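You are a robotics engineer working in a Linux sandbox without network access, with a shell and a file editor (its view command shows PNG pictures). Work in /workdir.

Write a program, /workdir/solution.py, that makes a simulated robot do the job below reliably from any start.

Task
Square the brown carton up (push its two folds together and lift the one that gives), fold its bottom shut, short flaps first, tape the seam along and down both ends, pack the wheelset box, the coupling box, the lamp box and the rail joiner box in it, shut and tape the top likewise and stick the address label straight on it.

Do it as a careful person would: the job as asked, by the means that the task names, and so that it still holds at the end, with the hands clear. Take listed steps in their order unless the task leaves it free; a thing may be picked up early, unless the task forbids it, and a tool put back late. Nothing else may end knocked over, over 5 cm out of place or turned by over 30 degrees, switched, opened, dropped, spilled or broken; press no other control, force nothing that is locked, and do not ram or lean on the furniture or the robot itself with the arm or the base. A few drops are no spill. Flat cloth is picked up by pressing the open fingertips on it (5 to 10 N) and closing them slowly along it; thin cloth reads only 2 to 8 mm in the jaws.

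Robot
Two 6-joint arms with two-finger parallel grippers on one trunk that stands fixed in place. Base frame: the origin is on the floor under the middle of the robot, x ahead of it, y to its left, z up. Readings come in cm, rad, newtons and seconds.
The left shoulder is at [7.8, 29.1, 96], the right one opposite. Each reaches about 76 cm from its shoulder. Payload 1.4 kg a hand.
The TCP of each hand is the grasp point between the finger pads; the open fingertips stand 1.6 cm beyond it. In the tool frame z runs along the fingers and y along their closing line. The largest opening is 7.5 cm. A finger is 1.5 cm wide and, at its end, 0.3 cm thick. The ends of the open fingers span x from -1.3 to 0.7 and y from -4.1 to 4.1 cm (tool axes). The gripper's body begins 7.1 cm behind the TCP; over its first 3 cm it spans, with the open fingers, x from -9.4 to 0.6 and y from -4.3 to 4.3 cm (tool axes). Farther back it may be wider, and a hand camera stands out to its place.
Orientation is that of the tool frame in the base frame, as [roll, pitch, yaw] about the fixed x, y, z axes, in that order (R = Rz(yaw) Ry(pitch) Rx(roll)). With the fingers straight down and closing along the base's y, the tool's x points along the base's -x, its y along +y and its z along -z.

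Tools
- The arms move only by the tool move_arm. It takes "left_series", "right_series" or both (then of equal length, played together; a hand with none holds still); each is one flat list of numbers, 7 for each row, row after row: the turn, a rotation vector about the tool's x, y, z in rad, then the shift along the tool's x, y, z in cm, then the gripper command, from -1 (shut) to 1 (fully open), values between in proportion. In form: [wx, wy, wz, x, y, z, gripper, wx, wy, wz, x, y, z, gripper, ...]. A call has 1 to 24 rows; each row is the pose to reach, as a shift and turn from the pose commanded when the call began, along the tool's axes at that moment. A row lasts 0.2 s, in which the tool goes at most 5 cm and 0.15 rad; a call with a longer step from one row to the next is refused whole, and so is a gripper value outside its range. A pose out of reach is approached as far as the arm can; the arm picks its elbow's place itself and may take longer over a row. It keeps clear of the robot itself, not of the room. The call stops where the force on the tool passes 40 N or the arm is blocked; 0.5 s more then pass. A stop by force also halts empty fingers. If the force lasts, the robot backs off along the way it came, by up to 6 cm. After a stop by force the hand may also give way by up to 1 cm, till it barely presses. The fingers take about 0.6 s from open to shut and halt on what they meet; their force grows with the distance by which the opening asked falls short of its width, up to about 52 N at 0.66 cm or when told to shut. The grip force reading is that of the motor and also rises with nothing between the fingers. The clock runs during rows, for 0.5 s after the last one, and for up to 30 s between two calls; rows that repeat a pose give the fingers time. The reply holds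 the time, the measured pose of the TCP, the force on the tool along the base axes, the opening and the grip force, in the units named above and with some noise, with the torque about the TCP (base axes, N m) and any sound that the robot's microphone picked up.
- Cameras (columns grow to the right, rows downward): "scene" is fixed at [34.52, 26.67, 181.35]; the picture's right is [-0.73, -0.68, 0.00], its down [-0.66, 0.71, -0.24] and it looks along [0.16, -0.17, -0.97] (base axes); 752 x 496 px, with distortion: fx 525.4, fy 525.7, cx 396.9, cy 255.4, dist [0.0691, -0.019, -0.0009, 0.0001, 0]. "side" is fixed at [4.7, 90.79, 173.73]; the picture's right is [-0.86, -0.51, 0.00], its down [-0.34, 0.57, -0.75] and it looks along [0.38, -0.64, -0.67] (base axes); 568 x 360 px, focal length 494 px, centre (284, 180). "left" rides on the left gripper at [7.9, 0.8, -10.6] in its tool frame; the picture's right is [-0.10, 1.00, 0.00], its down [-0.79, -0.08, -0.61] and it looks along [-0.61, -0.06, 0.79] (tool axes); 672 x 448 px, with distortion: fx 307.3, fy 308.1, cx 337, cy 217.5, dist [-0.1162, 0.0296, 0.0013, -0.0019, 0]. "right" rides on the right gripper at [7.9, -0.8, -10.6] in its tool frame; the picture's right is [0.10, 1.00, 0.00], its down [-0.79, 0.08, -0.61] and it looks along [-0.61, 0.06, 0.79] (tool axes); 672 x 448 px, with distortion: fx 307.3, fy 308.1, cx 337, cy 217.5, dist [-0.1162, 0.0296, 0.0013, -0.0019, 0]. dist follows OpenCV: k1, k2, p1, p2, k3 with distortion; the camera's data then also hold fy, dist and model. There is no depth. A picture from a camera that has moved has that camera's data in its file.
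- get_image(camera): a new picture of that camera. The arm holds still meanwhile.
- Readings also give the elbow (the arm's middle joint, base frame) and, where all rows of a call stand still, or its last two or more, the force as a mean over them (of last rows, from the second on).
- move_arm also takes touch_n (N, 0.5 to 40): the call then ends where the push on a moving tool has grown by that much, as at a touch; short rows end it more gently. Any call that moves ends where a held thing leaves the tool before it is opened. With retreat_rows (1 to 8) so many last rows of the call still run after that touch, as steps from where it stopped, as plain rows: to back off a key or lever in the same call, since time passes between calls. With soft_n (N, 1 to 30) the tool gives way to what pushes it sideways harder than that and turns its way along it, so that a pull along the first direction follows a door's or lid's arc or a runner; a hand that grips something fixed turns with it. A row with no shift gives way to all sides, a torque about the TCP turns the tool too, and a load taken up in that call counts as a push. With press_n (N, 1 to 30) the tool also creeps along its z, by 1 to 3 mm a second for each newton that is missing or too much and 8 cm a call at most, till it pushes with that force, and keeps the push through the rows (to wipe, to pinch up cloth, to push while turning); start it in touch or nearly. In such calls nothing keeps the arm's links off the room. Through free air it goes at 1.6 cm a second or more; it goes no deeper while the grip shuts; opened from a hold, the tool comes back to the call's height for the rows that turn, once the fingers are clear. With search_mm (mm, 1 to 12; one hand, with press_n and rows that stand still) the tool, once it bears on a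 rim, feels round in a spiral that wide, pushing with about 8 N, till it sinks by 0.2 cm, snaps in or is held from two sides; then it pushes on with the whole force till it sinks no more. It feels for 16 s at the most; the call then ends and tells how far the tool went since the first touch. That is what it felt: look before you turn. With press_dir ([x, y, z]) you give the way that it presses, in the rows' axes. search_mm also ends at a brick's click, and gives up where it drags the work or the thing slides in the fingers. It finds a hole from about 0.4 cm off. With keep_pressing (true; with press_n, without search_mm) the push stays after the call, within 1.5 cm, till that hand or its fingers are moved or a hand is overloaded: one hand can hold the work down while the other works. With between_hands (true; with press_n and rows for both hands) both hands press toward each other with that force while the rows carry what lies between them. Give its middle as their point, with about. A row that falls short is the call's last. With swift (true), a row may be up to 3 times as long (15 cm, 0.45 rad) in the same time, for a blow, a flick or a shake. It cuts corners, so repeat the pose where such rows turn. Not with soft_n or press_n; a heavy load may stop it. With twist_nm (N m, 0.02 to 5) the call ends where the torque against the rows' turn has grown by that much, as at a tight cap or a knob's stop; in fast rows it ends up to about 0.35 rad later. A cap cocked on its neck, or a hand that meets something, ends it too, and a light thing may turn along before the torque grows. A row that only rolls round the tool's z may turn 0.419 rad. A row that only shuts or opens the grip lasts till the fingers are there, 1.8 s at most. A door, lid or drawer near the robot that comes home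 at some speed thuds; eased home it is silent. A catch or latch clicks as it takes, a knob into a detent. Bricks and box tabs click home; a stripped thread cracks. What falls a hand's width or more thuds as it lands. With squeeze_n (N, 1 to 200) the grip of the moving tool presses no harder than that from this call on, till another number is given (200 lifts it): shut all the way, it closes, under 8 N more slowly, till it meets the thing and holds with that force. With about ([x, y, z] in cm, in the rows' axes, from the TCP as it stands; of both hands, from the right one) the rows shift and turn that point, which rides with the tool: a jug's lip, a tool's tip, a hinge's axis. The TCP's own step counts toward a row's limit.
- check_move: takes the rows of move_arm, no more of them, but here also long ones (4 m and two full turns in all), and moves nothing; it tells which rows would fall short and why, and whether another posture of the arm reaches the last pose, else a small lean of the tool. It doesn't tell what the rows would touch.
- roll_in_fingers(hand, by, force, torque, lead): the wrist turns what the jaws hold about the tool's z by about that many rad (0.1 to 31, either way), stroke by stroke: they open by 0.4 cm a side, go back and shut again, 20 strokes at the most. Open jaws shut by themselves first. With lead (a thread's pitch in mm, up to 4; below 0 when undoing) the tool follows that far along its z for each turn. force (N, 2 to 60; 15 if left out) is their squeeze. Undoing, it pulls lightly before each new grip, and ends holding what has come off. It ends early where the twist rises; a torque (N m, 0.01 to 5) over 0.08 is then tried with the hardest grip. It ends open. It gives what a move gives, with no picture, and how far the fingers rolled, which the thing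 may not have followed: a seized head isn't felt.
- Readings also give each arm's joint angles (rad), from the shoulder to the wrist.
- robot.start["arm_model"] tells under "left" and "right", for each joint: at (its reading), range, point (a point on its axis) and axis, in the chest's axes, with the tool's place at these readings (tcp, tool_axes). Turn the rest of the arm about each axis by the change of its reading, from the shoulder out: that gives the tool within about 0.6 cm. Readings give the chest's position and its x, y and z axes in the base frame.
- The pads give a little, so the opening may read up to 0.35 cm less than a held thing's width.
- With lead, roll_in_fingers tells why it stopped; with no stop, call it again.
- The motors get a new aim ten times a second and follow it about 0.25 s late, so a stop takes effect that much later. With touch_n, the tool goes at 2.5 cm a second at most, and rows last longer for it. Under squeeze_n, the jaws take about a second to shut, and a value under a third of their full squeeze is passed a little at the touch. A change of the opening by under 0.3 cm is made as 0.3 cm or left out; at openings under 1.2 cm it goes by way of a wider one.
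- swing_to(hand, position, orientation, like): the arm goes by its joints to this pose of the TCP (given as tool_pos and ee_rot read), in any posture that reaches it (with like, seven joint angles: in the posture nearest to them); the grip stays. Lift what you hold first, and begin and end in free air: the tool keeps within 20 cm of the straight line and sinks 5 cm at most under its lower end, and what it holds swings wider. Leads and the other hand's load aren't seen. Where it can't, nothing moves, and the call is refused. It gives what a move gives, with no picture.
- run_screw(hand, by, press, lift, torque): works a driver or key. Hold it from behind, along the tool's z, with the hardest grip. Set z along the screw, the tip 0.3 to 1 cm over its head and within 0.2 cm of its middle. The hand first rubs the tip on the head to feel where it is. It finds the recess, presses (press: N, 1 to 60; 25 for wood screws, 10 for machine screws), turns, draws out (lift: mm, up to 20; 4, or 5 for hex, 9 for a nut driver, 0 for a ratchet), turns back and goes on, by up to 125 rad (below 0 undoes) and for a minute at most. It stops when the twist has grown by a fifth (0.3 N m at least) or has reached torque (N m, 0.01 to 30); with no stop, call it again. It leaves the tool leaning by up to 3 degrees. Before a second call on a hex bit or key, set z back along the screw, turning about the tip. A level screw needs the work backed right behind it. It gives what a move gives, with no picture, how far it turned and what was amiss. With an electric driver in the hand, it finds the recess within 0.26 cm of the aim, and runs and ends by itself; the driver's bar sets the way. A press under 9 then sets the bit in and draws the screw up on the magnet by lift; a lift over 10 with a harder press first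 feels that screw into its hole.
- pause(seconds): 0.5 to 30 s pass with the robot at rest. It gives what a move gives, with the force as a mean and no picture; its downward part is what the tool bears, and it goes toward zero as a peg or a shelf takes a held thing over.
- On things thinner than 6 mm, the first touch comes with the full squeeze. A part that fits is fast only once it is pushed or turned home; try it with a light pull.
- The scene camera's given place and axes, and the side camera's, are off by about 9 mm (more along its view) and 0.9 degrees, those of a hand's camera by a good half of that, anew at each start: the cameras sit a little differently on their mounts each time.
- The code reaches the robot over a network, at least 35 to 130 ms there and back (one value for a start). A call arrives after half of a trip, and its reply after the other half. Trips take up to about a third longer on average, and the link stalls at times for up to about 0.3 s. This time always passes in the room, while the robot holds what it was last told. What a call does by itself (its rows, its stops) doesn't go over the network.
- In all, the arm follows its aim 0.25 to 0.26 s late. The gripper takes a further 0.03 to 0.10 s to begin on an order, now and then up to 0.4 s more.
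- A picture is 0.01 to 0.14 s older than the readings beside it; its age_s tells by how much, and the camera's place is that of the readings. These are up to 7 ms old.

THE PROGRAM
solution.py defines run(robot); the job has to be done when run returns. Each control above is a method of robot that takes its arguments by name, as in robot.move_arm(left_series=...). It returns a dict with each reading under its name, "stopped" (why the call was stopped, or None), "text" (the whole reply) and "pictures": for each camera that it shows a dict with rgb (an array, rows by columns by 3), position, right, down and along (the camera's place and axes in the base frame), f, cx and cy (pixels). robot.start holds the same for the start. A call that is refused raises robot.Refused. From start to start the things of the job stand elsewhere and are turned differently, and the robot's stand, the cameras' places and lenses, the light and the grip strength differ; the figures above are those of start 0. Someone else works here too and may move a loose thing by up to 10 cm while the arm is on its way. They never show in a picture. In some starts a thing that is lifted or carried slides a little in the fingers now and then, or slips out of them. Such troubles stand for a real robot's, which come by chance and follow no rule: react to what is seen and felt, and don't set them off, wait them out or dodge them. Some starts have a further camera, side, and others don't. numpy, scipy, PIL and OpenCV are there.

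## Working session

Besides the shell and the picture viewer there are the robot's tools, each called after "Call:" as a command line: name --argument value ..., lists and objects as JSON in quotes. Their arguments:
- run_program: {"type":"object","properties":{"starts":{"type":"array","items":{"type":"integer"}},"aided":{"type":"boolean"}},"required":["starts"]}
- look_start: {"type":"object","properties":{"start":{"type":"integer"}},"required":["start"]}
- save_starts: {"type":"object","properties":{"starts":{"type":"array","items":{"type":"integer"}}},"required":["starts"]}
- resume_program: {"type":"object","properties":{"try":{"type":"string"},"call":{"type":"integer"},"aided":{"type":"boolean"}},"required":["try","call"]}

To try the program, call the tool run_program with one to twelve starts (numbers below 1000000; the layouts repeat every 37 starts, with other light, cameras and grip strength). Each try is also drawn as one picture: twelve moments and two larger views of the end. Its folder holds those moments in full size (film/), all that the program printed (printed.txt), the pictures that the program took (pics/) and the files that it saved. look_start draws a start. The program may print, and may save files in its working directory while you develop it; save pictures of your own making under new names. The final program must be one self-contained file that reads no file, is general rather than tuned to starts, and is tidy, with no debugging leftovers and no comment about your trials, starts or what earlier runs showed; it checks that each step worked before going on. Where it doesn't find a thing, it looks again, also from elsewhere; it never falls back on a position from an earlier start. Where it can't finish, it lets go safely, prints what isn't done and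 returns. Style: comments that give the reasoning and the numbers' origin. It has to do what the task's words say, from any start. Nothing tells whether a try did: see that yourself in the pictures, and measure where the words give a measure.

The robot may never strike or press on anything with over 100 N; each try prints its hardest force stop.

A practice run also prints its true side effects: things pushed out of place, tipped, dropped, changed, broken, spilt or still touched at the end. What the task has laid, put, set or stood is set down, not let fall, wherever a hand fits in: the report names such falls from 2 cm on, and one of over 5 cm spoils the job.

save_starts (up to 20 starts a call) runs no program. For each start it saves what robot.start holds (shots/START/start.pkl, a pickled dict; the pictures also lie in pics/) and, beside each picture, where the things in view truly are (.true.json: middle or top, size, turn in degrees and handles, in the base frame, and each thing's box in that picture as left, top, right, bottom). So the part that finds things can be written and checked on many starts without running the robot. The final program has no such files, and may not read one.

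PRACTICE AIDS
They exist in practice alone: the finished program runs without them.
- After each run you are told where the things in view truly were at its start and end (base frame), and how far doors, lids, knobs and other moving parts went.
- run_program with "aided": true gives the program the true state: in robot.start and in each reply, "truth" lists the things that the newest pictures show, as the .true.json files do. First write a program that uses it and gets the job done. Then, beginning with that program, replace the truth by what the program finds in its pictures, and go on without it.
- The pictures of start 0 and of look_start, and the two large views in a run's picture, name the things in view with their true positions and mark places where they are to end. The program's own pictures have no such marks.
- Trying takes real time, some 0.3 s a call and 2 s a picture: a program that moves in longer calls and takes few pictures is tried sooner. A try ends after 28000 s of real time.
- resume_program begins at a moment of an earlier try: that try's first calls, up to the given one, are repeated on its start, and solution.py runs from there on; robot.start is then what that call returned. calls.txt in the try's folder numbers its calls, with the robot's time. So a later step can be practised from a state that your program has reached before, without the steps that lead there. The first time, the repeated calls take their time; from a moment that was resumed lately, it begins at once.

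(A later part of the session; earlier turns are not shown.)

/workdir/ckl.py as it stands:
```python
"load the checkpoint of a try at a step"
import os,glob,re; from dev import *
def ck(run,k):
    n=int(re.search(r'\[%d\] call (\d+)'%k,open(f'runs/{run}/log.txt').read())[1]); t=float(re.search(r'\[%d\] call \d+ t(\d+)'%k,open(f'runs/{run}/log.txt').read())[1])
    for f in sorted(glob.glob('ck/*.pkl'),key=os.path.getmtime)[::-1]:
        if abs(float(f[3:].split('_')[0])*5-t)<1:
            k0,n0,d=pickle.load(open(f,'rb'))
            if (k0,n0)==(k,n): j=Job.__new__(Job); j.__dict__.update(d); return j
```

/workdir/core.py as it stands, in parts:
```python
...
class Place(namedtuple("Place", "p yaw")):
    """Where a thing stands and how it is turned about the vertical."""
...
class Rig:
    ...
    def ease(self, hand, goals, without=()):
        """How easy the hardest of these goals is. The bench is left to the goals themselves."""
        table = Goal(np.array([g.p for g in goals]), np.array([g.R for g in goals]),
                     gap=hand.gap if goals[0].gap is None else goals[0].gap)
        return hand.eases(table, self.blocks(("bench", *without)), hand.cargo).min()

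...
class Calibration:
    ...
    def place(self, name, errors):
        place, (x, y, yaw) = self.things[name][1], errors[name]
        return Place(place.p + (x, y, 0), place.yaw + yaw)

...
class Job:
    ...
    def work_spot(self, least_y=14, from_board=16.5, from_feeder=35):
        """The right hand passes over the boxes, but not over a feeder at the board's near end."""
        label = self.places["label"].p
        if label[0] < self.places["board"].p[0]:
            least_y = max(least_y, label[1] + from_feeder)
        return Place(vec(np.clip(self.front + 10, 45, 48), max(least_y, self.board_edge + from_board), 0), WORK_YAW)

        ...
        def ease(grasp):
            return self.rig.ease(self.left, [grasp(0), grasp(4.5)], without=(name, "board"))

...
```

```bash
cd /workdir && cat src/d_vision.py
```

```text
# ---------------------------------------------------------------------------------------
# Seeing: a thing is found by laying its outline and colours over the picture
# ---------------------------------------------------------------------------------------

# Hue (degrees) of each colour, and how far it may stray under a colour cast.
HUES = {"red": (0, 16), "orange": (31, 12), "yellow": (50, 14), "green": (140, 45),
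        "blue": (218, 22)}
DIRECTIONS = 12   # edges are sorted into so many directions


class Shape:
    """What a thing looks like in its own axes: solid blocks, edges and coloured spots."""

    def __init__(self):
        self.blocks, self.points, self.tangents, self.spots = [], [], [], {}

    def edge(self, start, end, spacing=0.7):
        count = int(length(end - start) / spacing) + 1
        shares = (np.arange(count)[:, None] + 0.5) / count
        self.points.append(start + (end - start) * shares)
        self.tangents.append(np.tile((end - start) / length(end - start), (count, 1)))

    def outline(self, corners, spacing=0.7):
        for start, end in zip(corners, np.roll(corners, 1, axis=0)):
            self.edge(start, end, spacing)

    def ring(self, middle, radius):
        self.outline([middle + radius * vec(cos(a), sin(a), 0) for a in range(0, 360, 12)])

    def sheet(self, corner, a, b, open_start=False, open_end=False):
        """A rectangle of card that spans a and b from its corner. An end that runs on into
        the next sheet is open: it shows no edge."""
        self.edge(corner, corner + b)
        self.edge(corner + a, corner + a + b)
        for start, is_open in ((corner, open_start), (corner + b, open_end)):
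            if not is_open:
                self.edge(start, start + a)
        u, v = a / length(a), b / length(b)
        self.blocks.append(Block(corner + (a + b) / 2, np.column_stack([u, v, np.cross(u, v)]),
                                 vec(length(a), length(b), 0.03) / 2))

    def cuboid(self, middle, size, spacing=0.7):
        half = vec(*size) / 2
        top = middle + half * np.array([(1, 1, 1), (1, -1, 1), (-1, -1, 1), (-1, 1, 1)])
        self.outline(top, spacing)
        self.outline(top - Z * size[2], spacing)
        for corner in top:
            self.edge(corner, corner - Z * size[2], spacing)
        self.blocks.append(Block(vec(*middle), LEVEL, half))

    def paint(self, colour, xs, ys, zs):
        grid = np.stack(np.meshgrid(xs, ys, zs), -1).reshape(-1, 3)
        self.spots[colour] = np.vstack([self.spots.get(colour, grid[:0]), grid])


def hidden(points, eye, blocks, slack=0.25):
    """Which points have a block between them and the eye, not counting one they lie on."""
    if not blocks:
        return np.zeros(len(points), bool)
    start, halves = in_blocks(points, blocks)
    ray = in_blocks(eye, blocks)[0] - start
    distance = length(ray)
    ray /= distance[..., None]
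    ray[np.abs(ray) < 1e-6] = 1e-6
    a, b = (-halves - start) / ray, (halves - start) / ray
    enters, leaves = np.minimum(a, b).max(-1), np.maximum(a, b).min(-1)
    return ((leaves > np.maximum(enters, slack)) & (leaves < distance)).any(-1)


class View:
    """One picture, freed of distortion, with maps of its edges and colours."""

    def __init__(self, picture, covers=(), shrink=1):
        self.eye = vec(*picture["position"])
        self.axes = np.array([picture[name] for name in ("right", "down", "along")], float)
        self.focal = vec(picture["f"], picture.get("fy", picture["f"])) / shrink
        self.centre = (vec(picture["cx"], picture["cy"]) + 0.5) / shrink - 0.5
        self.covers = list(covers)
        lens = np.vstack([np.column_stack([np.diag(self.focal), self.centre]), Z])
        distortion = vec(*picture.get("dist", [0] * 5))
        rgb = cv2.resize(picture["rgb"], None, fx=1 / shrink, fy=1 / shrink, interpolation=cv2.INTER_AREA)
        filled = cv2.undistort(np.ones(rgb.shape[:2], np.float32), lens, distortion)
        self.filled = cv2.erode(filled, np.ones((7, 7)), borderValue=0)
        self.rgb = rgb = cv2.undistort(rgb, lens, distortion)
        self.hue, self.saturation, self.value = cv2.split(
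            cv2.cvtColor(cv2.GaussianBlur(rgb, (0, 0), 0.8).astype(np.float32) / 255,
                         cv2.COLOR_RGB2HSV))

        # Logarithms make an edge as strong in shadow as in light. Card on wood differs
        # more in tint than in brightness, so the two tints count double.
        red, green, blue = cv2.split(np.log(rgb.astype(np.float32) + 15))
        layers = [cv2.GaussianBlur(layer, (0, 0), blur) for layer, blur in (
            ((red + green + blue) / 3, 0.7), (2 * (red - green), 1.2), (2 * (green - blue), 1.2))]
        slopes = np.array([np.gradient(layer) for layer in layers])
        across = [np.sqrt(((slopes[:, 0] * float(cos(a)) - slopes[:, 1] * float(sin(a))) ** 2).sum(0))
                  for a in np.arange(DIRECTIONS) * 180 / DIRECTIONS]
        # An edge changes the picture across itself but not along itself. A step of 2 % a
        # pixel counts half, so that faint card edges weigh nearly as much as black on white.
        excess = [np.maximum(across[k] - across[k - DIRECTIONS // 2], 0) for k in range(DIRECTIONS)]
        self.edges = np.array([cv2.GaussianBlur(e / (e + 0.02), (0, 0), 0.7) for e in excess])
        # Where the edges lie amid others, as in print, a match says little.
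        self.edges -= np.array([cv2.blur(e, (11, 11)) for e in self.edges]) * 0.5
        # A cut edge shows its flutes, a pattern that changes the picture in every direction.
        busy = np.min([cv2.GaussianBlur(slope, (0, 0), 1.3) for slope in across], 0)
        busy = np.maximum(busy - 1.2 * np.median(busy), 0)
        self.colours = {"flutes": busy / (busy + 0.015)}

    def moved(self, error):
        """The same picture from a camera that is shifted and turned by these six numbers."""
        view = copy.copy(self)
        view.eye, view.axes = self.eye + error[:3], self.axes @ turn(error[3:]).T
        return view

    def colour(self, name):
        """From 0 to 1: how well each pixel has this colour."""
        if name not in self.colours:
            saturation, value = self.saturation, self.value
            if name == "white":
                match = np.clip((0.35 - saturation) * 6, 0, 1) * np.clip((value - 0.4) * 5, 0, 1)
            elif name == "dark":
                match = np.clip((0.45 - value) * 5, 0, 1) * np.clip((0.6 - saturation) * 5, 0, 1)
            elif name == "card":
                match = (np.abs(self.hue - 31) < 16) * np.clip(saturation * 8 - 1.6, 0, 1)
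            elif name == "slot":   # a thin line that is darker than both its sides
                depth = cv2.morphologyEx(np.log(value + 0.05), cv2.MORPH_BLACKHAT, np.ones((7, 7)))
                match = np.clip(cv2.dilate(depth, np.ones((3, 3))) * 6 - 0.3, 0, 1)
            elif name == "tape":   # of the wood's hue, but stronger
                match = (np.abs(self.hue - 31) < 14) * np.clip(saturation * 7 - 3.8, 0, 1)
            elif name == "steel":
                match = np.clip((0.25 - saturation) * 8, 0, 1)
            elif name == "slate":
                match = (np.abs(self.hue - 205) < 45) * np.clip(saturation * 8, 0, 1)
            else:
                hue, stray = HUES[name]
                match = (np.exp(-(fold_angle(self.hue - hue) / stray) ** 2)
                         * np.clip(saturation / 0.7, 0, 1))
            self.colours[name] = match.astype(np.float32)
        return self.colours[name]

    def odds(self, name):
        """What each pixel says for a thing of this colour. Where it may be covered, a pixel
        says nothing against it."""
        if (name, "odds") not in self.colours:
            rows, columns = self.filled.shape
            grid = np.stack(np.meshgrid(np.arange(2, columns, 4), np.arange(2, rows, 4)), -1)
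            covered = hidden(self.eye + 150 * self.rays(grid.reshape(-1, 2)), self.eye, self.covers)
            covered = cv2.resize(covered.reshape(grid.shape[:2]).astype(np.float32), (columns, rows))
            self.colours[name, "odds"] = np.maximum(self.colour(name) - 0.35, covered - 1) * self.filled
        return self.colours[name, "odds"]

    def rays(self, pixels):
        return np.column_stack([(pixels - self.centre) / self.focal, np.ones(len(pixels))]) @ self.axes

    def pixels(self, points):
        local = (points - self.eye) @ self.axes.T
        return local[..., :2] / np.maximum(local[..., 2:], 1) * self.focal + self.centre

    def traces(self, points, ahead):
        """For bits of edge from points to ahead: their pixels, normals and directions."""
        uv = self.pixels(points)
        run = self.pixels(ahead) - uv
        angle = np.arctan2(run[..., 1], run[..., 0])
        return (uv, np.stack([-np.sin(angle), np.cos(angle)], -1),
                np.round(angle / np.pi * DIRECTIONS).astype(int) % DIRECTIONS)

    def shows(self, points):
        inside = sample(self.filled[None], self.pixels(points), 0) > 0.9
        return inside & ~hidden(points, self.eye, self.covers)

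    def readings(self, shape, places, spread=0):
        """What the maps show on the shape's edges, and then on its spots of each colour, at
        each of the places (rows of x, y, z, yaw); with each, which points are in view.

        What is hidden is worked out at the first place, so the others must lie near it.
        With a spread, an edge may be that many pixels off.
        """
        c, s = cos(places[:, 3:]), sin(places[:, 3:])
        eye = Place(places[0, :3], places[0, 3]).local(self.eye)

        def placed(points):
            x, y, z = points.T
            return np.stack([c * x - s * y, s * x + c * y, z + 0 * c], -1) + places[:, None, :3]

        points, tangents = np.vstack(shape.points), np.vstack(shape.tangents)
        keep = ~hidden(points, eye, shape.blocks)
        points, ahead = placed(points[keep]), placed(points[keep] + tangents[keep] * 0.3)
        uv, _, direction = self.traces(points, ahead)
        yield sample(self.spread(spread), uv, direction), self.shows(points[0])
        for name, spots in shape.spots.items():
            spots = placed(spots[~hidden(spots, eye, shape.blocks)])
            yield sample(self.colour(name)[None], self.pixels(spots), 0), self.shows(spots[0])

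    def match(self, shape, places, spread=0):
        """How well the shape fits at each of the places. What is covered counts a little
        against a place, or a sliver would fit best."""
        edges, *tints = [(values * clear).sum(-1) / (clear.sum() + 0.15 * (~clear).sum() + 1e-6)
                         for values, clear in self.readings(shape, places, spread)]
        return edges + 0.5 * sum(tints) / max(len(tints), 1)

    def evidence(self, shape, place, faint=0.15):
        """For choosing between shapes. It is summed, not averaged: each edge or spot that
        is there counts for a shape, and each that is missing or faint counts against it."""
        edges, *tints = self.readings(shape, np.array([[*place.p, place.yaw]]))
        return (edges[0][0] - faint) @ edges[1] + sum(2 * (values[0] - 0.4) @ clear for values, clear in tints)

    def spread(self, reach):
        if reach not in self.colours:
            patch = np.ones((2 * reach + 1,) * 2, np.uint8)
            self.colours[reach] = np.array([cv2.dilate(e, patch) for e in self.edges])
        return self.colours[reach]

    def polish(self, shape, place, step=0.5):
        """Climbs from a place to the best fit nearby; gives that place and its score."""
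        radius = length(np.vstack(shape.points)[:, :2]).mean()
        moves = np.array([(x, y, 0, np.degrees(a / radius))
                          for x in (0, -1, 1) for y in (0, -1, 1) for a in (0, -1, 1)])
        best = np.append(place.p, place.yaw)
        while step > 0.04:
            scores = self.match(shape, best + moves * step)
            best = best + moves[scores.argmax()] * step
            step *= 0.5 if scores.argmax() == 0 else 0.9
        return Place(best[:3], best[3]), scores.max()

    def find(self, shape, guess, reach, swing):
        """The best fit within reach (cm in x and y) and swing (degrees) of a guess."""
        radius = length(np.vstack(shape.points)[:, :2]).mean()
        # A grid whose nearest node is at most three pixels off, tile by tile.
        step = 5 * length(guess.p - self.eye) / self.focal[0]
        yaws = guess.yaw + both_ways(swing, np.degrees(step / radius))
        tile = np.stack(np.meshgrid(*[both_ways(3 * step, step)] * 2, [0]), -1).reshape(-1, 3)
        leads, reach = [], np.broadcast_to(reach, 2) + step / 2
        for x in both_ways(reach[0] + 3 * step, 7 * step):
            for y in both_ways(reach[1] + 3 * step, 7 * step):
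                nodes = [node for node in tile + (x, y, 0) if (np.abs(node[:2]) < reach + 1e-3).all()]
                for sector in np.array_split(np.sort(yaws), int(swing / 20) + 1):
                    sector = sector[np.argsort(np.abs(sector - sector.mean()))]
                    places = np.array([(*guess.p + node, yaw) for yaw in sector for node in nodes])
                    scores = self.match(shape, places, spread=2)
                    leads.append((scores.max(), places[scores.argmax()]))
        leads.sort(key=lambda lead: -lead[0])
        fits = [self.polish(shape, Place(row[:3], row[3]), step / 2) for _, row in leads[:5]]
        return max(fits, key=lambda fit: fit[1])

    def confirms(self, shape, place, enough, within):
        """Whether the thing is still at its place, and fits nowhere near much better."""
        near, score = self.polish(shape, place)
        best, best_score = self.find(shape, place, 12, 5)
        return (score > enough and length(near.p - place.p) < within
                and (length(best.p - place.p) < within or best_score < 1.15 * score))


def both_ways(reach, step):
    """0, then steps to either side as far as reach."""
    count = int(reach / step + 1e-6)
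    return np.array(sorted(range(-count, count + 1), key=abs)) * step


def sample(maps, uv, layer):
    """Values of the maps between their pixels."""
    uv = np.clip(uv, 0, vec(*maps.shape[:0:-1]) - 1.001)
    (u, v), (s, t) = np.moveaxis(uv.astype(int), -1, 0), np.moveaxis(uv % 1, -1, 0)
    return ((maps[layer, v, u] * (1 - s) + maps[layer, v, u + 1] * s) * (1 - t)
            + (maps[layer, v + 1, u] * (1 - s) + maps[layer, v + 1, u + 1] * s) * t)


def box_shape(name, size):
    """A small box about the middle of its foot. White print covers the middle of its top."""
    colour, (long, wide, high) = BOXES[name][0], size
    shape = Shape()
    shape.cuboid(Z * high / 2, (long, wide, high), spacing=0.4)
    along, across = np.linspace(-0.43, 0.43, 7) * long, np.linspace(-0.4, 0.4, 5) * wide
    shape.paint(colour, along, across[[0, -1]], high)
    shape.paint(colour, along[[0, -1]], across, high)
    return shape


def board_shape():
    shape = Shape()
    x, y = BOARD[0] / 2, BOARD[1] / 2
    shape.outline([vec(x, y, 0), vec(x, -y, 0), vec(-x, -y, 0), vec(-x, y, 0)], spacing=1.5)
    shape.paint("slate", np.linspace(1 - x, x - 1, 15), (1 - y, y - 1), 0)
    shape.paint("slate", (1 - x, x - 1), np.linspace(1 - y, y - 1, 7), 0)
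    return shape


def label_shape(on_feeder):
    """The label about its middle, the overhanging end toward -x."""
    shape = Shape()
    x, y = LABEL[0] / 2, LABEL[1] / 2
    shape.outline([vec(x, y, 0), vec(x, -y, 0), vec(-x, -y, 0), vec(-x, y, 0)], spacing=0.4)
    shape.paint("white", np.linspace(0.4 - x, x - 0.4, 9), (0.4 - y, y - 0.4), 0)
    if on_feeder:
        shape.paint("dark", np.linspace(-2, 7.5, 6), (-5, 5), 0)
        shape.paint("dark", (6.6, 7.7), np.linspace(-4, 4, 5), 0)
    return shape


def flat_shape():
    """The flat carton about the middle of its lower long wall; from above only the left
    and the back wall show, with their flaps and the slots between them."""
    shape = Shape()
    left, crease, right = HALF_Y, HALF_Y - 2 * HALF_X, -HALF_Y - 2 * HALF_X
    shape.outline([vec(OPEN, left, 0.9), vec(OPEN, right, 0.9),
                   vec(-OPEN, right, 0.9), vec(-OPEN, left, 0.9)])
    shape.edge(vec(-OPEN, crease, 1.2), vec(OPEN, crease, 1.2))
    for x in (-LONG_HINGE, LONG_HINGE):
        shape.edge(vec(x, left, 1.2), vec(x, right, 1.2), spacing=2)
    shape.paint("slot", np.outer((-1, 1), np.linspace(5.2, 11.2, 8)).ravel(), crease, 1.0)
    shape.paint("card", np.linspace(1 - OPEN, OPEN - 1, 8), np.linspace(right + 1, left - 1, 10), 1.0)
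    return shape


def fingertip_shape(hand, view):
    """The outline of the last 3 cm of the shut fingers, drawn at the height of their tips."""
    points = np.array([(x, y * thick, -back) for y in (-1, 1) for x, thick, back in (
        (0.4, 0.3, 0.3), (-1.1, 0.2, 0.3), (0.4, 0.7, 3.3), (-4.1, 0.3, 3.3))])
    rays = hand.tip + points @ hand.R.T - view.eye
    level = view.eye - hand.tip + rays * (hand.tip - view.eye)[2] / rays[:, 2:]
    hull = cv2.convexHull(level[:, :2].astype(np.float32), returnPoints=False)[:, 0]
    shape = Shape()
    for a, b in zip(hull, np.roll(hull, 1)):
        if max(points[a, 2], points[b, 2]) > -3:
            shape.edge(level[a], level[b], spacing=0.2)
    # The finger has a recess of the same shape; only its outline has no finger beside it.
    rim = np.vstack(shape.points)
    outward = np.cross(np.vstack(shape.tangents), Z)
    outward *= np.sign((outward * (rim - level.mean(0))).sum(1))[:, None]
    shape.spots = {"finger": rim - 0.4 * outward, "beside": rim + 0.5 * outward}
    return shape


class Carton(namedtuple("Carton", "place lying foot_shut shear near far left right taped",
                        defaults=(0, 0, 0, 0, 0, ()))):
    """The opened carton. Its place is the middle of its walls. The end that is worked on
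    next is up, or faces the robot while it lies; the other end is its foot. Shear is how
    many degrees its corners are out of square, the far (or upper) wall to the left.
    The next four are how far the flaps of the working end are folded, and taped names
    the stretches of its seam that are."""

    def grounded(self):
        """The same, with its middle at the height that the bench gives it."""
        height = MID_X * cos(self.shear) + CARD / 2 if self.lying else SHUT if self.foot_shut else OPEN
        return self._replace(place=self.place._replace(p=vec(*self.place.p[:2], BENCH + height)))

    def shape(self):
        shape = Shape()
        across, along, up = (ry(-90) if self.lying else LEVEL).T
        slant = across * cos(self.shear) + along * sin(self.shear)
        walls = ((-slant * MID_X, along * MID_Y, LONG_HINGE, self.near),
                 (slant * MID_X, along * MID_Y, LONG_HINGE, self.far),
                 (along * MID_Y, slant * MID_X, SHORT_HINGE, self.left),
                 (-along * MID_Y, slant * MID_X, SHORT_HINGE, self.right))
        rims = []
        for middle, half, hinge, fold in walls:
            inward = np.cross(up, half) / length(half)
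            inward *= -np.sign(inward @ middle)
            foot = hinge if self.foot_shut else hinge + FLAP
            shape.sheet(middle - half - up * foot, 2 * half, up * (foot + hinge), open_end=abs(fold) < 25)
            flap = FLAP * (up * cos(fold) + inward * sin(fold))
            shape.sheet(middle - half * 0.97 + up * hinge, 1.94 * half, flap, open_start=True, open_end="seam" in self.taped)
            if flap[2] > 2:
                rims.append(middle + up * hinge + flap + half * np.linspace(-0.9, 0.9, 15)[:, None])
        if rims:
            shape.spots["flutes"] = np.vstack(rims)
        for x in (-TAPE / 2, TAPE / 2) if "seam" in self.taped else ():
            shape.edge(vec(x, -END, SHUT), vec(x, END, SHUT))
        return shape

    def block(self):
        flaps = min(self.near, self.far, self.left, self.right)
        top, foot = SHUT + FLAP * max(cos(flaps), 0), SHUT if self.foot_shut else OPEN
        long = 2 * (END + MID_X * abs(sin(self.shear)))
        if self.lying:
            return block(self.place, ((foot - top) / 2, 0, 0), (top + foot, long, 2 * MID_X + CARD))
        return block(self.place, (0, 0, (top - foot) / 2), (2 * MID_X + CARD, long, top + foot))

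    def mended(self, view):
        """The same, moved by the little that makes it fit the view."""
        place = view.polish(self.shape(), self.place)[0]
        return self if place.differs(self.place, 2.5, 5) else self._replace(place=place)

    def limits(self, name):
        """Left alone, a flap springs back but doesn't fold any further. A short flap stays
        down under a long one."""
        if name == "shear":
            return -75, 45
        if self.lying:
            return 0, 0
        held = name in ("left", "right") and max(self.near, self.far) > 25
        return 70 if held else -15, min(getattr(self, name) + 20, 93)

    def bent(self, name, angle):
        """The same with one angle changed. The upper wall, which shows best, stays put."""
        shift = MID_X * (sin(self.shear) - sin(angle)) if self.lying and name == "shear" else 0
        return self._replace(place=Place(self.place.at(0, shift, 0), self.place.yaw), **{name: angle}).grounded()

    def with_angles(self, view, unknown):
        """Tries the unknown angles in turn, and mends the place after each round."""
        # The rim of a lying carton's shadow would pass for the foot of a wall.
        carton, faint = self, 0.38 if self.lying else 0.15
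        for steps in both_ways(100, 5), both_ways(6, 2):
            for name in unknown:
                low, high = self.limits(name)
                angles = [a for a in getattr(carton, name) + steps if low <= a <= high]
                carton = max([carton] + [carton.bent(name, a) for a in angles],
                             key=lambda c: view.evidence(c.shape(), c.place, faint))
            carton = carton._replace(place=view.polish(carton.shape(), carton.place)[0])
        return carton

    def fit(self, view, unknown):
        """The carton as the view shows it, and the score."""
        fits = [view.polish(self.shape(), self.place), view.find(self.shape(), self.place, 12, 35)]
        place = fits[int(fits[1][1] > 1.05 * fits[0][1])][0]
        carton = self._replace(place=place)
        if unknown and not self.taped:
            # From above, a flap's lean can pass for a shift of the whole, so both are tried.
            shifts = ([(0, 0)] + [(1.2, 0), (-1.2, 0)] * ("far" in unknown)
                      + [(0, 1.2), (0, -1.2)] * ("left" in unknown))
            carton = max((self._replace(place=Place(place.at(x, y, 0), place.yaw)).with_angles(view, unknown)
                          for x, y in shifts), key=lambda c: view.evidence(c.shape(), c.place))
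        return carton, view.polish(carton.shape(), carton.place)[1]
```

```bash
cd /workdir && cat src/c_rig.py; cat t_cf.py; cat t_rf2.py
```

```text
# ---------------------------------------------------------------------------------------
# Moving the hands
# ---------------------------------------------------------------------------------------

WIDE = 7.5          # the largest opening
NOTHING = vec(0, 0, 0)

# A waypoint: where the hand's working point is to be, the tool's axes, the force that the
# point is to exert there, and the opening (None leaves it as it is).
Goal = namedtuple("Goal", "p R push gap", defaults=(NOTHING, None))


class Hand:
    def __init__(self, name, side):
        self.name, self.side = name, side
        self.arm = Arm(side)      # as it truly is, once it has been calibrated
        self.nominal = Arm(side)  # as the robot takes it to be
        self.gap = WIDE           # the opening last asked for
        self.point = NOTHING      # the working point, in the tool's axes from the fingertips
        self.source = None        # where it took a box from
        self.take(None, (), None)

    def take(self, name, cargo, refuge, weight=(NOTHING, NOTHING)):
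        """Cargo is the thing as balls; the refuge a goal where it is out of the way."""
        self.holds, self.cargo, self.refuge, self.weight = name, cargo, refuge, weight

    def let_go(self):
        self.take(None, (), None)
        self.work_with(NOTHING)

    def read(self, reply):
        R = Rotation.from_euler("xyz", reply[self.name + "_ee_rot"]).as_matrix()
        self.reading = vec(*reply[self.name + "_tool_pos"]) + TIP * R[:, 2], R
        self.joints = self.nominal.inverse(*self.reading)[0]
        self.tip, self.R = self.arm.forward(self.joints)[:2]
        self.width = reply[self.name + "_gripper_width"]

    def correct(self, errors):
        self.arm = Arm(self.side, errors)
        self.tip, self.R = self.arm.forward(self.joints)[:2]
        self.goal = Goal(self.p, self.R)

    @property
    def p(self):
        """Where the working point is, by the readings."""
        return self.tip + self.R @ self.point

    def restart(self):
        """The robot takes the measured pose as its new command after a stop."""
        self.command = self.reading
        self.goal = Goal(self.p, self.R)

    def recover_command(self):
        """A hand that was bearing on something springs away after a stop, so its reading
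        was not its command. In free air the two agree, but for some millimetres."""
        p, R = self.command_for(Goal(self.p, self.R))
        if length(p - self.command[0]) > 0.6 or length(rotvec(R.T @ self.command[1])) > 0.035:
            self.command, self.goal = (p, R), Goal(self.p, self.R)

    def joints_for(self, goal):
        return self.arm.inverse(goal.p - goal.R @ self.point, goal.R)

    def work_with(self, point):
        self.goal = self.goal._replace(p=self.goal.p + self.goal.R @ (point - self.point))
        self.point = point

    def command_for(self, goal):
        joints, room = self.joints_for(goal)
        if room < -0.15:
            raise Snag(f"the {self.name} hand can't reach {goal.p.round()}")
        return self.nominal.forward(self.arm.brace(joints, [self.weight, (self.point, -goal.push)]))[:2]

    def bulk(self, joints, gap=None):
        return self.arm.bulk(joints, self.gap if gap is None else gap, self.cargo)

    def eases(self, goals, blocks, cargo=()):
        """For a table of goals: 1 where the arm has 8 degrees of room in its joints and 1.5 cm
        of air; less as it gets tight, below 0 where it doesn't work."""
        joints, room = self.joints_for(goals)
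        ease = np.minimum(np.degrees(room) / 8, 1)
        for some in np.array_split(np.flatnonzero(ease > -1), len(ease) // 150 + 1):
            middles, radii = self.arm.bulk(joints[some], goals.gap, cargo)
            ease[some] = np.minimum(ease[some], (distances(middles, blocks) - radii[:, None]).min((1, 2)) / 1.5)
        return ease

    def covers(self):
        """Blocks that stand for this arm where it may hide something from a camera."""
        links = self.arm.forward(self.joints)[2]
        upper = np.linspace(self.arm.turret, links[0], 5)
        parts = [((-4.4, 0, -11), (5.5, 5.5, 3)), ((-4.4, 0, -18), (3.6, 3.6, 4)),
                 ((5.5, 0, -13.2), (5.2, 2, 2))]
        for y in (-self.width / 2 - 0.5, self.width / 2 + 0.5):
            parts += [((-1.5, y, -1.5), (2.5, 0.7, 1.7)), ((-3.5, y, -5.5), (4.5, 1.5, 2.5))]
        return ([Block(self.tip + self.R @ middle, self.R, vec(*half)) for middle, half in parts]
                + [Block(p, LEVEL, vec(3.8, 3.8, 3.8)) for p in (*links, *upper)])


class Rig:
    """The two arms, and what they have to keep clear of."""

    def __init__(self, robot):
        self.robot = robot
        self.left, self.right = self.hands = Hand("left", 1), Hand("right", -1)
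        self.obstacles = {}
        self.heard = Counter()
        self.read(robot.start)
        for hand in self.hands:
            hand.restart()

    def read(self, reply):
        for hand in self.hands:
            hand.read(reply)
        for sounds in re.findall(r"heard: (.*)", reply["text"]):
            self.heard.update(re.findall(r"\w+", sounds))

    def other(self, hand):
        return self.right if hand is self.left else self.left

    def blocks(self, without=()):
        return [b for name, group in self.obstacles.items() if name not in without for b in group]

    def pause(self, seconds):
        self.read(self.robot.pause(seconds=seconds))

    def send(self, goals, **options):
        """Plays one row for each goal."""
        rows = {hand: [] for hand in goals}
        last = {hand: hand.command for hand in goals}
        for step in zip(*goals.values()):
            ahead = {hand: hand.command_for(goal) for hand, goal in zip(goals, step)}
            # Bracing can lengthen a row beyond the 5 cm and 0.15 rad allowed.
            parts = max(int(max(length(ahead[h][0] - last[h][0]) / 4.6,
                                length(rotvec(last[h][1].T @ ahead[h][1])) / 0.145)) + 1 for h in goals)
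            for hand, goal in zip(goals, step):
                (p0, R0), (p1, R1) = last[hand], ahead[hand]
                rows[hand] += [(p0 + (p1 - p0) * share, blend(R0, R1, share), goal)
                               for share in np.arange(1, parts + 1) / parts]
            last = ahead
        for first in range(0, len(next(iter(rows.values()))), 24):
            series = {}
            for hand in goals:
                p0, R0 = hand.command
                series[hand.name + "_series"] = [
                    float(number) for p, R, goal in rows[hand][first:first + 24]
                    for number in (*rotvec(R0.T @ R), *((p - TIP * R[:, 2] - p0) @ R0 + TIP * Z),
                                   np.clip(2 * goal.gap / WIDE - 1, -1, 1))]
            reply = self.robot.move_arm(**series, **options)
            self.read(reply)
            for hand in goals:
                p, R, hand.goal = rows[hand][first:first + 24][-1]
                hand.command, hand.gap = (p, R), hand.goal.gap
            if reply["stopped"]:
                for hand in self.hands:
                    hand.restart()
                raise Snag("a move was stopped: " + reply["stopped"][:60])
            short = [hand for hand in goals if re.search(
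                rf"^{hand.name}.*(out of reach|would meet)", reply["text"], re.MULTILINE)]
            for hand in short:
                hand.restart()
            if short:
                raise Snag(f"the {short[0].name} hand fell short of its pose")

    def move(self, paths, step=1.5, **options):
        """Takes the hands together through their goals, along straight lines of step cm a row."""
        goals = {hand: [hand.goal._replace(gap=hand.gap)] for hand in paths}
        for targets in zip(*paths.values()):
            starts = [goals[hand][-1] for hand in paths]
            # The force changes by 3 N a row at the most, so that it doesn't come as a blow.
            count = max(int(max(length(b.p - a.p) / step, length(b.push - a.push) / 3,
                                length(rotvec(a.R.T @ b.R)) / min(0.08 * step, 0.13))) + 1
                        for a, b in zip(starts, targets))
            for hand, a, b in zip(paths, starts, targets):
                gap = a.gap if b.gap is None else b.gap
                goals[hand] += [Goal(a.p + (b.p - a.p) * share, blend(a.R, b.R, share),
                                     a.push + (b.push - a.push) * share, a.gap + (gap - a.gap) * share)
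                                for share in np.arange(1, count + 1) / count]
        self.send({hand: rows[1:] for hand, rows in goals.items()}, **options)

    def go(self, hand, *goals, **options):
        self.move({hand: goals}, **options)

    def shift(self, hand, *offsets, **options):
        """Moves the hand by these offsets from its last goal, and lets its push go."""
        p, R = hand.goal[:2]
        self.go(hand, *[Goal(p + offset, R) for offset in offsets], **options)

    def grip(self, hand, gap, **options):
        self.send({hand: [hand.goal._replace(gap=gap)] * 3}, **options)

    def settle(self, hand, goal, within=0.1):
        """Goes to a goal in free air and takes out what the joints' friction leaves over."""
        self.go(hand, goal, step=1)
        for _ in range(2):
            if length(goal.p - hand.p) > within:
                self.go(hand, goal._replace(p=hand.goal.p + 0.8 * (goal.p - hand.p)))

    def feel(self, goals, before=1.0, beyond=2.0, stride=0.4):
        """Edges the hands along their pushes till they meet something near their goals, and
        leaves them bearing on it. Gives how much farther off it was, averaged over the hands.

        The force reading is swamped by friction, but a hand that stops following is plain.
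        """
        ways = {hand: goal.push / length(goal.push) for hand, goal in goals.items()}

        def at(depth):
            return {hand: [goal._replace(p=goal.p + ways[hand] * depth, push=NOTHING)]
                    for hand, goal in goals.items()}

        def reached():
            return np.mean([(hand.p - goal.p) @ ways[hand] for hand, goal in goals.items()])

        # The run-up turns the joints' friction the way it will act from here on.
        self.move({hand: far + at(-before)[hand] for hand, far in at(-before - 1).items()}, step=0.8)
        last = reached()
        lag = np.clip(-before - last, 0, 0.4)
        for depth in np.arange(stride - before, beyond, stride):
            self.move(at(depth))
            if reached() - last < 0.45 * stride:
                offset = reached() + lag
                self.move({hand: [goal._replace(p=goal.p + ways[hand] * offset)]
                           for hand, goal in goals.items()})
                return offset
            last = reached()
        raise Snag("nothing was felt where it should be")

    def travel(self, goals):
        """Takes the hands to their goals, one after the other, clear of everything known."""
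        if not self.try_travel(goals):
            raise Snag("there is no way for " + " and ".join(
                f"the {hand.name} hand to {goal.p.round()}" for hand, goal in goals.items()))

    def try_travel(self, goals):
        # 2.5 cm cover the arm's errors and cut corners with ease, 1.2 cm will just do.
        for margin, order in product((2.5, 1.2), permutations(goals)):
            routes = self.routes({hand: goals[hand] for hand in order}, margin)
            if routes:
                for hand, rows in routes.items():
                    self.send({hand: rows})
                return True
        return False

    def routes(self, goals, margin):
        postures = {hand: hand.joints for hand in self.hands}
        routes = {}
        for hand, goal in goals.items():
            gap = hand.gap if goal.gap is None else goal.gap
            end, room = hand.joints_for(goal)
            if room < -0.04:
                return None
            other = self.other(hand).bulk(postures[self.other(hand)])
            # The robot itself stops an arm that comes within 1 cm of the other one.
            route = air_between(hand.arm.bulk(end, gap), other) > 1 and find_route(
                postures[hand], end, partial(hand.bulk, gap=max(gap, hand.width)), self.blocks(), other, margin)
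            if not route:
                return None
            postures[hand] = end
            # Rows as long as a row may be, evenly spaced along the route.
            joints = np.vstack([np.linspace(a, b, 40) for a, b in zip(route, route[1:])])
            tips, axes, _ = hand.arm.forward(joints)
            turns = length(rotvec(np.swapaxes(axes[:-1], 1, 2) @ axes[1:]))
            way = np.cumsum([0, *np.maximum(length(np.diff(tips, axis=0)) / 4, turns / 0.13) + 1e-9])
            marks = np.linspace(0, way[-1], int(way[-1]) + 2)[1:]
            tips, axes, _ = hand.arm.forward(np.column_stack([np.interp(marks, way, q) for q in joints.T]))
            routes[hand] = [Goal(tip + R @ hand.point, R, NOTHING, gap) for tip, R in zip(tips, axes)]
        return routes

    def ease(self, hand, goals, without=()):
        """How easy the hardest of these goals is. The bench is left to the goals themselves."""
        table = Goal(np.array([g.p for g in goals]), np.array([g.R for g in goals]),
                     gap=hand.gap if goals[0].gap is None else goals[0].gap)
        return hand.eases(table, self.blocks(("bench", *without)), hand.cargo).min()

    def choose(self, hand, styles, goals_of, without=(), enough=1):
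        """The first style of doing something that is easy enough for the arm, or else the easiest."""
        best = None, -np.inf
        for style in styles:
            ease = self.ease(hand, goals_of(style), without)
            if ease >= enough:
                return style
            best = max(best, (style, ease), key=lambda pair: pair[1])
        return best[0]
"carton fits on saved looks: t_cf.py glob..."
import sys,glob,pickle; from dev import *
from PIL import Image,ImageDraw
def load(f):
    d=pickle.load(open(f,'rb')); v=View(d['picture'],d['covers'],1 if d['camera']=='scene' else 2)
    if 'eye' in d: v.eye,v.axes=d['eye'],d['axes']
    elif d['camera']=='scene': v.eye,v.axes=v.eye+d['err'][0],v.axes@d['err'][1].T
    return d,v
def draw(v,cs,out='v/m.png',k=3,crop=None):
    im=Image.fromarray(v.rgb).resize((v.rgb.shape[1]*k,v.rgb.shape[0]*k),Image.LANCZOS); D=ImageDraw.Draw(im); U=[]
    for (sh,pl),col in zip(cs,('red','lime','cyan')):
        p=np.vstack(sh.points); p=p[~hidden(p,pl.local(v.eye),sh.blocks)]
        for u in (v.pixels(p@pl.R.T+pl.p)+.5)*k: D.ellipse([*(u-1),*(u+1)],fill=col); U.append(u)
    U=np.array(U); im=im.crop([*(U.min(0)-60),*(U.max(0)+60)])
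    if out: im.save(out)
    return im
if __name__=='__main__':
  d,v=load('runs/073_start31/look_215.pkl'); c=d['carton']; t=true_carton(d['truth'],c)[0]
  for taped in (False,True):
    c=c._replace(taped=taped); f,s=c.fit(v,(),3,10); print(taped,brief(f),s,v.polish(c.shape(),t.place))
  draw(v,[(c.shape(),f.place),(c.shape(),t.place)])
from ckl import *; import fake
for run in ('096_start5','096_start32','096_start1'):
    j=ck(run,13); rig=j.rig; right=j.right; P=j.carton.place
    def corner(place, tilt, angle, out=0, side=1):
            R = ry(-side * angle)
            tip = vec(side * MID_X, 0, LONG_HINGE) + R @ vec(0, -8 - out, 5.2)
            return Goal(place.at(*tip), place.R @ R @ aim(90, tilt), NOTHING, 4.5)
    print(run,P)
    for tilt in (84,78,74,70,62):
        G=[corner(P,tilt,a,o) for a,o in ((0,6),(45,6),(80,0))]
        print('  ',tilt,'%.2f'%rig.ease(right,G,('carton',)),fake.why(rig,right,G,('carton',)))
```

```bash
cd /workdir && cat > t_rf3.py <<'E'
from ckl import *; import fake
for run in ('096_start5','096_start32','096_start1'):
    j=ck(run,13); rig=j.rig; right=j.right; P=j.carton.place
    def corner(place, tilt, angle, out=0, side=1,y=-8,h=5.2):
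            R = ry(-side * angle)
            tip = vec(side * MID_X, 0, LONG_HINGE) + R @ vec(0, y - out, h)
            return Goal(place.at(*tip), place.R @ R @ aim(90, tilt), NOTHING, 4.5)
    print(run,P,j.work_spot(),j.front)
    for dx,dy,dyaw in ((0,0,0),(1,0,0),(2,0,0),(3,0,0),(0,1,0),(0,2,0),(0,-2,0),(0,0,-3),(0,0,-6),(0,0,3)):
        Q=Place(P.p+(dx,dy,0),P.yaw+dyaw)
        print('  ',dx,dy,dyaw,' far',' '.join('%d:%.2f'%(tilt,rig.ease(right,[corner(Q,tilt,a,o) for a,o in ((0,6),(45,6),(82,0))],('carton',))) for tilt in (78,74,70,66)),
          ' near',' '.join('%d:%.2f'%(tilt,rig.ease(right,[corner(Q,tilt,a,o,-1) for a,o in ((0,6),(45,6),(82,0))],('carton',))) for tilt in (78,74,70,66,62)))
E
python3 t_rf3.py; cat t_rf.py; python3 t_rf.py 2>&1 | tail -30
```

```text
096_start5 Place(p=array([45. , 14.3, 84.8]), yaw=np.float64(-21.578704974892588)) Place(p=array([45., 14.,  0.]), yaw=-22) 30.288734266426978
   0 0 0  far 78:-0.31 74:-0.16 70:0.03 66:0.24  near 78:1.00 74:1.00 70:1.00 66:1.00 62:1.00
   1 0 0  far 78:-0.15 74:-0.01 70:0.17 66:0.38  near 78:1.00 74:1.00 70:1.00 66:1.00 62:1.00
   2 0 0  far 78:0.01 74:0.15 70:0.32 66:0.51  near 78:1.00 74:1.00 70:1.00 66:1.00 62:1.00
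   3 0 0  far 78:0.17 74:0.30 70:0.46 66:0.65  near 78:1.00 74:1.00 70:1.00 66:1.00 62:1.00
   0 1 0  far 78:-0.15 74:0.01 70:0.20 66:0.42  near 78:1.00 74:1.00 70:1.00 66:1.00 62:1.00
   0 2 0  far 78:0.01 74:0.18 70:0.37 66:0.59  near 78:1.00 74:1.00 70:1.00 66:1.00 62:1.00
   0 -2 0  far 78:-0.63 74:-0.48 70:-0.31 66:-0.10  near 78:0.94 74:1.00 70:1.00 66:1.00 62:1.00
   0 0 -3  far 78:-0.35 74:-0.17 70:0.05 66:0.29  near 78:0.87 74:1.00 70:1.00 66:1.00 62:1.00
   0 0 -6  far 78:-0.36 74:-0.15 70:0.09 66:0.37  near 78:0.64 74:1.00 70:1.00 66:1.00 62:1.00
   0 0 3  far 78:-0.24 74:-0.12 70:0.04 66:0.23  near 78:1.00 74:1.00 70:1.00 66:1.00 62:1.00
096_start32 Place(p=array([44.8, 14.4, 84.8]), yaw=np.float64(-21.074525386484098)) Place(p=array([45., 14.,  0.]), yaw=-22) 30.108952939220238
   0 0 0  far 78:-0.00 74:0.14 70:0.31 66:0.52  near 78:1.00 74:1.00 70:1.00 66:1.00 62:1.00
   1 0 0  far 78:0.17 74:0.30 70:0.46 66:0.66  near 78:1.00 74:1.00 70:1.00 66:1.00 62:1.00
   2 0 0  far 78:0.33 74:0.46 70:0.61 66:0.80  near 78:1.00 74:1.00 70:1.00 66:1.00 62:1.00
   3 0 0  far 78:0.50 74:0.62 70:0.77 66:0.94  near 78:1.00 74:1.00 70:1.00 66:1.00 62:1.00
   0 1 0  far 78:0.16 74:0.30 70:0.48 66:0.69  near 78:1.00 74:1.00 70:1.00 66:1.00 62:1.00
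   0 2 0  far 78:0.32 74:0.47 70:0.65 66:0.86  near 78:1.00 74:1.00 70:1.00 66:1.00 62:1.00
   0 -2 0  far 78:-0.31 74:-0.18 70:-0.01 66:0.18  near 78:1.00 74:1.00 70:1.00 66:1.00 62:1.00
   0 0 -3  far 78:-0.06 74:0.12 70:0.32 66:0.55  near 78:1.00 74:1.00 70:1.00 66:1.00 62:1.00
   0 0 -6  far 78:-0.08 74:0.12 70:0.35 66:0.61  near 78:1.00 74:1.00 70:1.00 66:1.00 62:1.00
   0 0 3  far 78:0.08 74:0.20 70:0.34 66:0.51  near 78:1.00 74:1.00 70:1.00 66:1.00 62:1.00
096_start1 Place(p=array([45. , 14.6, 84.8]), yaw=np.float64(-21.38922813768998)) Place(p=array([45., 14.,  0.]), yaw=-22) 30.11731738301948
   0 0 0  far 78:0.42 74:0.56 70:0.73 66:0.92  near 78:1.00 74:1.00 70:1.00 66:1.00 62:1.00
   1 0 0  far 78:0.58 74:0.71 70:0.87 66:1.00  near 78:1.00 74:1.00 70:1.00 66:1.00 62:1.00
   2 0 0  far 78:0.75 74:0.87 70:1.00 66:1.00  near 78:1.00 74:1.00 70:1.00 66:1.00 62:1.00
   3 0 0  far 78:0.91 74:1.00 70:1.00 66:1.00  near 78:1.00 74:1.00 70:1.00 66:1.00 62:1.00
   0 1 0  far 78:0.57 74:0.71 70:0.89 66:1.00  near 78:1.00 74:1.00 70:1.00 66:1.00 62:1.00
   0 2 0  far 78:0.72 74:0.87 70:1.00 66:1.00  near 78:1.00 74:1.00 70:1.00 66:1.00 62:1.00
   0 -2 0  far 78:0.12 74:0.25 70:0.41 66:0.60  near 78:1.00 74:1.00 70:1.00 66:1.00 62:1.00
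   0 0 -3  far 78:0.36 74:0.53 70:0.73 66:0.95  near 78:1.00 74:1.00 70:1.00 66:1.00 62:1.00
   0 0 -6  far 78:0.34 74:0.53 70:0.76 66:1.00  near 78:1.00 74:1.00 70:1.00 66:1.00 62:1.00
   0 0 3  far 78:0.50 74:0.61 70:0.75 66:0.92  near 78:1.00 74:1.00 70:1.00 66:1.00 62:1.00
import sys,glob; from t_rol import *
for d in sorted(glob.glob('runs/09[46]*')):
    out=[]; prev=None; P=Place(NOTHING,0)
    for r in recs(d):
        if r['by'].startswith('grip_card') and prev and prev['by'].startswith('roll_flap'):
            h=r['hands']['r']; c=r['carton']; z=h['goal'].R[:,2]@c.place.R
            out.append('%s%s:%.0f'%('T' if c.foot_shut else 'B','f' if c.place.local(h['p'])[0]>0 else 'n',np.degrees(np.arcsin(z[1]))))
            if c.foot_shut: P=c.place
        if r['by'].startswith('roll:') and r['hands']['r']['goal'] is not None and r['carton'].place.local(r['hands']['r']['goal'].p)[2]<5.6 and out:
            t=true_carton(r['T'],r['carton']); out[-1]+='(n%.0f f%.0f t%.0f)'%(t[0].near,t[0].far,t[1])
        prev=r
    print(d[5:],out,P.p[:2],round(P.yaw))
094_start0 ['Bf:78(n0 f83 t0)', 'Bn:78(n82 f37 t0)'] [0. 0.] 0
094_start11 ['Bf:78(n-0 f82 t0)', 'Bn:78(n82 f34 t0)', 'Tf:62(n-0 f82 t0)', 'Tn:78(n82 f39 t0)'] [45.  14.6] -25
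094_start2 ['Bf:78(n0 f81 t0)', 'Bn:78(n82 f32 t0)', 'Tf:62(n-0 f82 t0)', 'Tn:78(n82 f39 t0)'] [45.7 14.4] -24
094_start23 ['Bf:78(n0 f81 t0)', 'Bn:78(n82 f38 t0)', 'Tf:70(n1 f82 t0)', 'Tn:78(n82 f39 t0)'] [46.3 14. ] -21
094_start26 ['Bf:78(n-1 f82 t0)', 'Bn:78(n81 f32 t0)', 'Tf:62(n-1 f82 t0)', 'Tn:78(n82 f39 t0)'] [45.5 14.1] -25
094_start27 ['Bf:78(n0 f82 t0)', 'Bn:78(n82 f39 t0)', 'Tf:62(n-0 f81 t1)', 'Tn:78(n81 f39 t0)'] [44.7 13.5] -22
094_start3 ['Bf:78(n0 f82 t0)', 'Bn:78(n82 f33 t0)'] [0. 0.] 0
094_start32 ['Bf:78(n0 f81 t0)', 'Bn:78(n81 f33 t0)'] [0. 0.] 0
094_start33 ['Bf:78(n0 f82 t0)', 'Bn:78(n82 f32 t0)', 'Tf:62(n-0 f81 t0)', 'Tn:78(n82 f39 t0)'] [45.5 14.5] -23
094_start36 ['Bf:78(n0 f82 t0)', 'Bn:78(n81 f32 t0)'] [0. 0.] 0
094_start4 ['Bf:78(n0 f80 t0)', 'Bn:78(n82 f38 t0)', 'Tf:78(n1 f83 t0)', 'Tn:78(n82 f40 t0)'] [48. 14.] -20
094_start9 ['Bf:78(n0 f80 t0)', 'Bn:78(n82 f32 t0)', 'Tf:62(n-46 f74 t7)', 'Tn:62(n81 f37 t0)'] [45.6 20.2] -16
096_start0 ['Bf:78(n0 f82 t0)', 'Bn:78(n82 f34 t0)', 'Tf:78(n1 f83 t0)', 'Tn:78(n81 f40 t0)'] [48.3 14.3] -22
096_start1 ['Bf:78(n-0 f81 t0)', 'Bn:78(n82 f32 t0)', 'Tf:62(n-35 f71 t11)', 'Tn:78(n82 f34 t0)'] [45.2 14.5] -24
096_start21 ['Bf:78(n-0 f83 t0)', 'Bn:78(n81 f34 t0)', 'Tf:78(n1 f83 t0)', 'Tn:78(n82 f40 t0)'] [47.9 18.9] -17
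096_start3 ['Bf:78(n0 f82 t0)', 'Bn:78(n82 f33 t0)'] [0. 0.] 0
096_start32 ['Bf:78(n0 f80 t0)', 'Bn:78(n81 f37 t0)', 'Tf:62(n-1 f54 t26)', 'Tf:62(n-59 f76 t5)', 'Tn:78', 'Tn:78', 'Tn:78', 'Tn:78', 'Tn:78', 'Tn:78'] [45.7 15.3] -28
096_start33 ['Bf:78(n0 f82 t0)', 'Bn:78(n83 f32 t0)', 'Tf:62(n-54 f75 t4)', 'Tn:78(n83 f36 t0)'] [45.6 14.7] -23
096_start36 ['Bf:78(n0 f82 t0)', 'Bn:78(n82 f38 t0)', 'Tf:62(n-0 f82 t0)', 'Tn:70(n81 f39 t0)'] [45.3 14.1] -23
096_start5 ['Bf:78(n0 f81 t0)', 'Bn:78(n82 f38 t0)', 'Tf:62(n-44 f74 t7)', 'Tn:78', 'Tn:78', 'Tn:78', 'Tn:78', 'Tn:78', 'Tn:78', 'Tn:78'] [45.4 14.3] -22
096_start6 ['Bf:78(n0 f80 t0)', 'Bn:78(n82 f38 t0)', 'Tf:62(n-0 f81 t0)', 'Tn:78(n82 f39 t0)'] [45.2 14. ] -25
096_start7 ['Bf:78(n0 f81 t0)', 'Bn:78(n82 f37 t0)', 'Tf:70(n1 f82 t0)', 'Tn:78(n82 f40 t0)'] [48.1 14.4] -21
```

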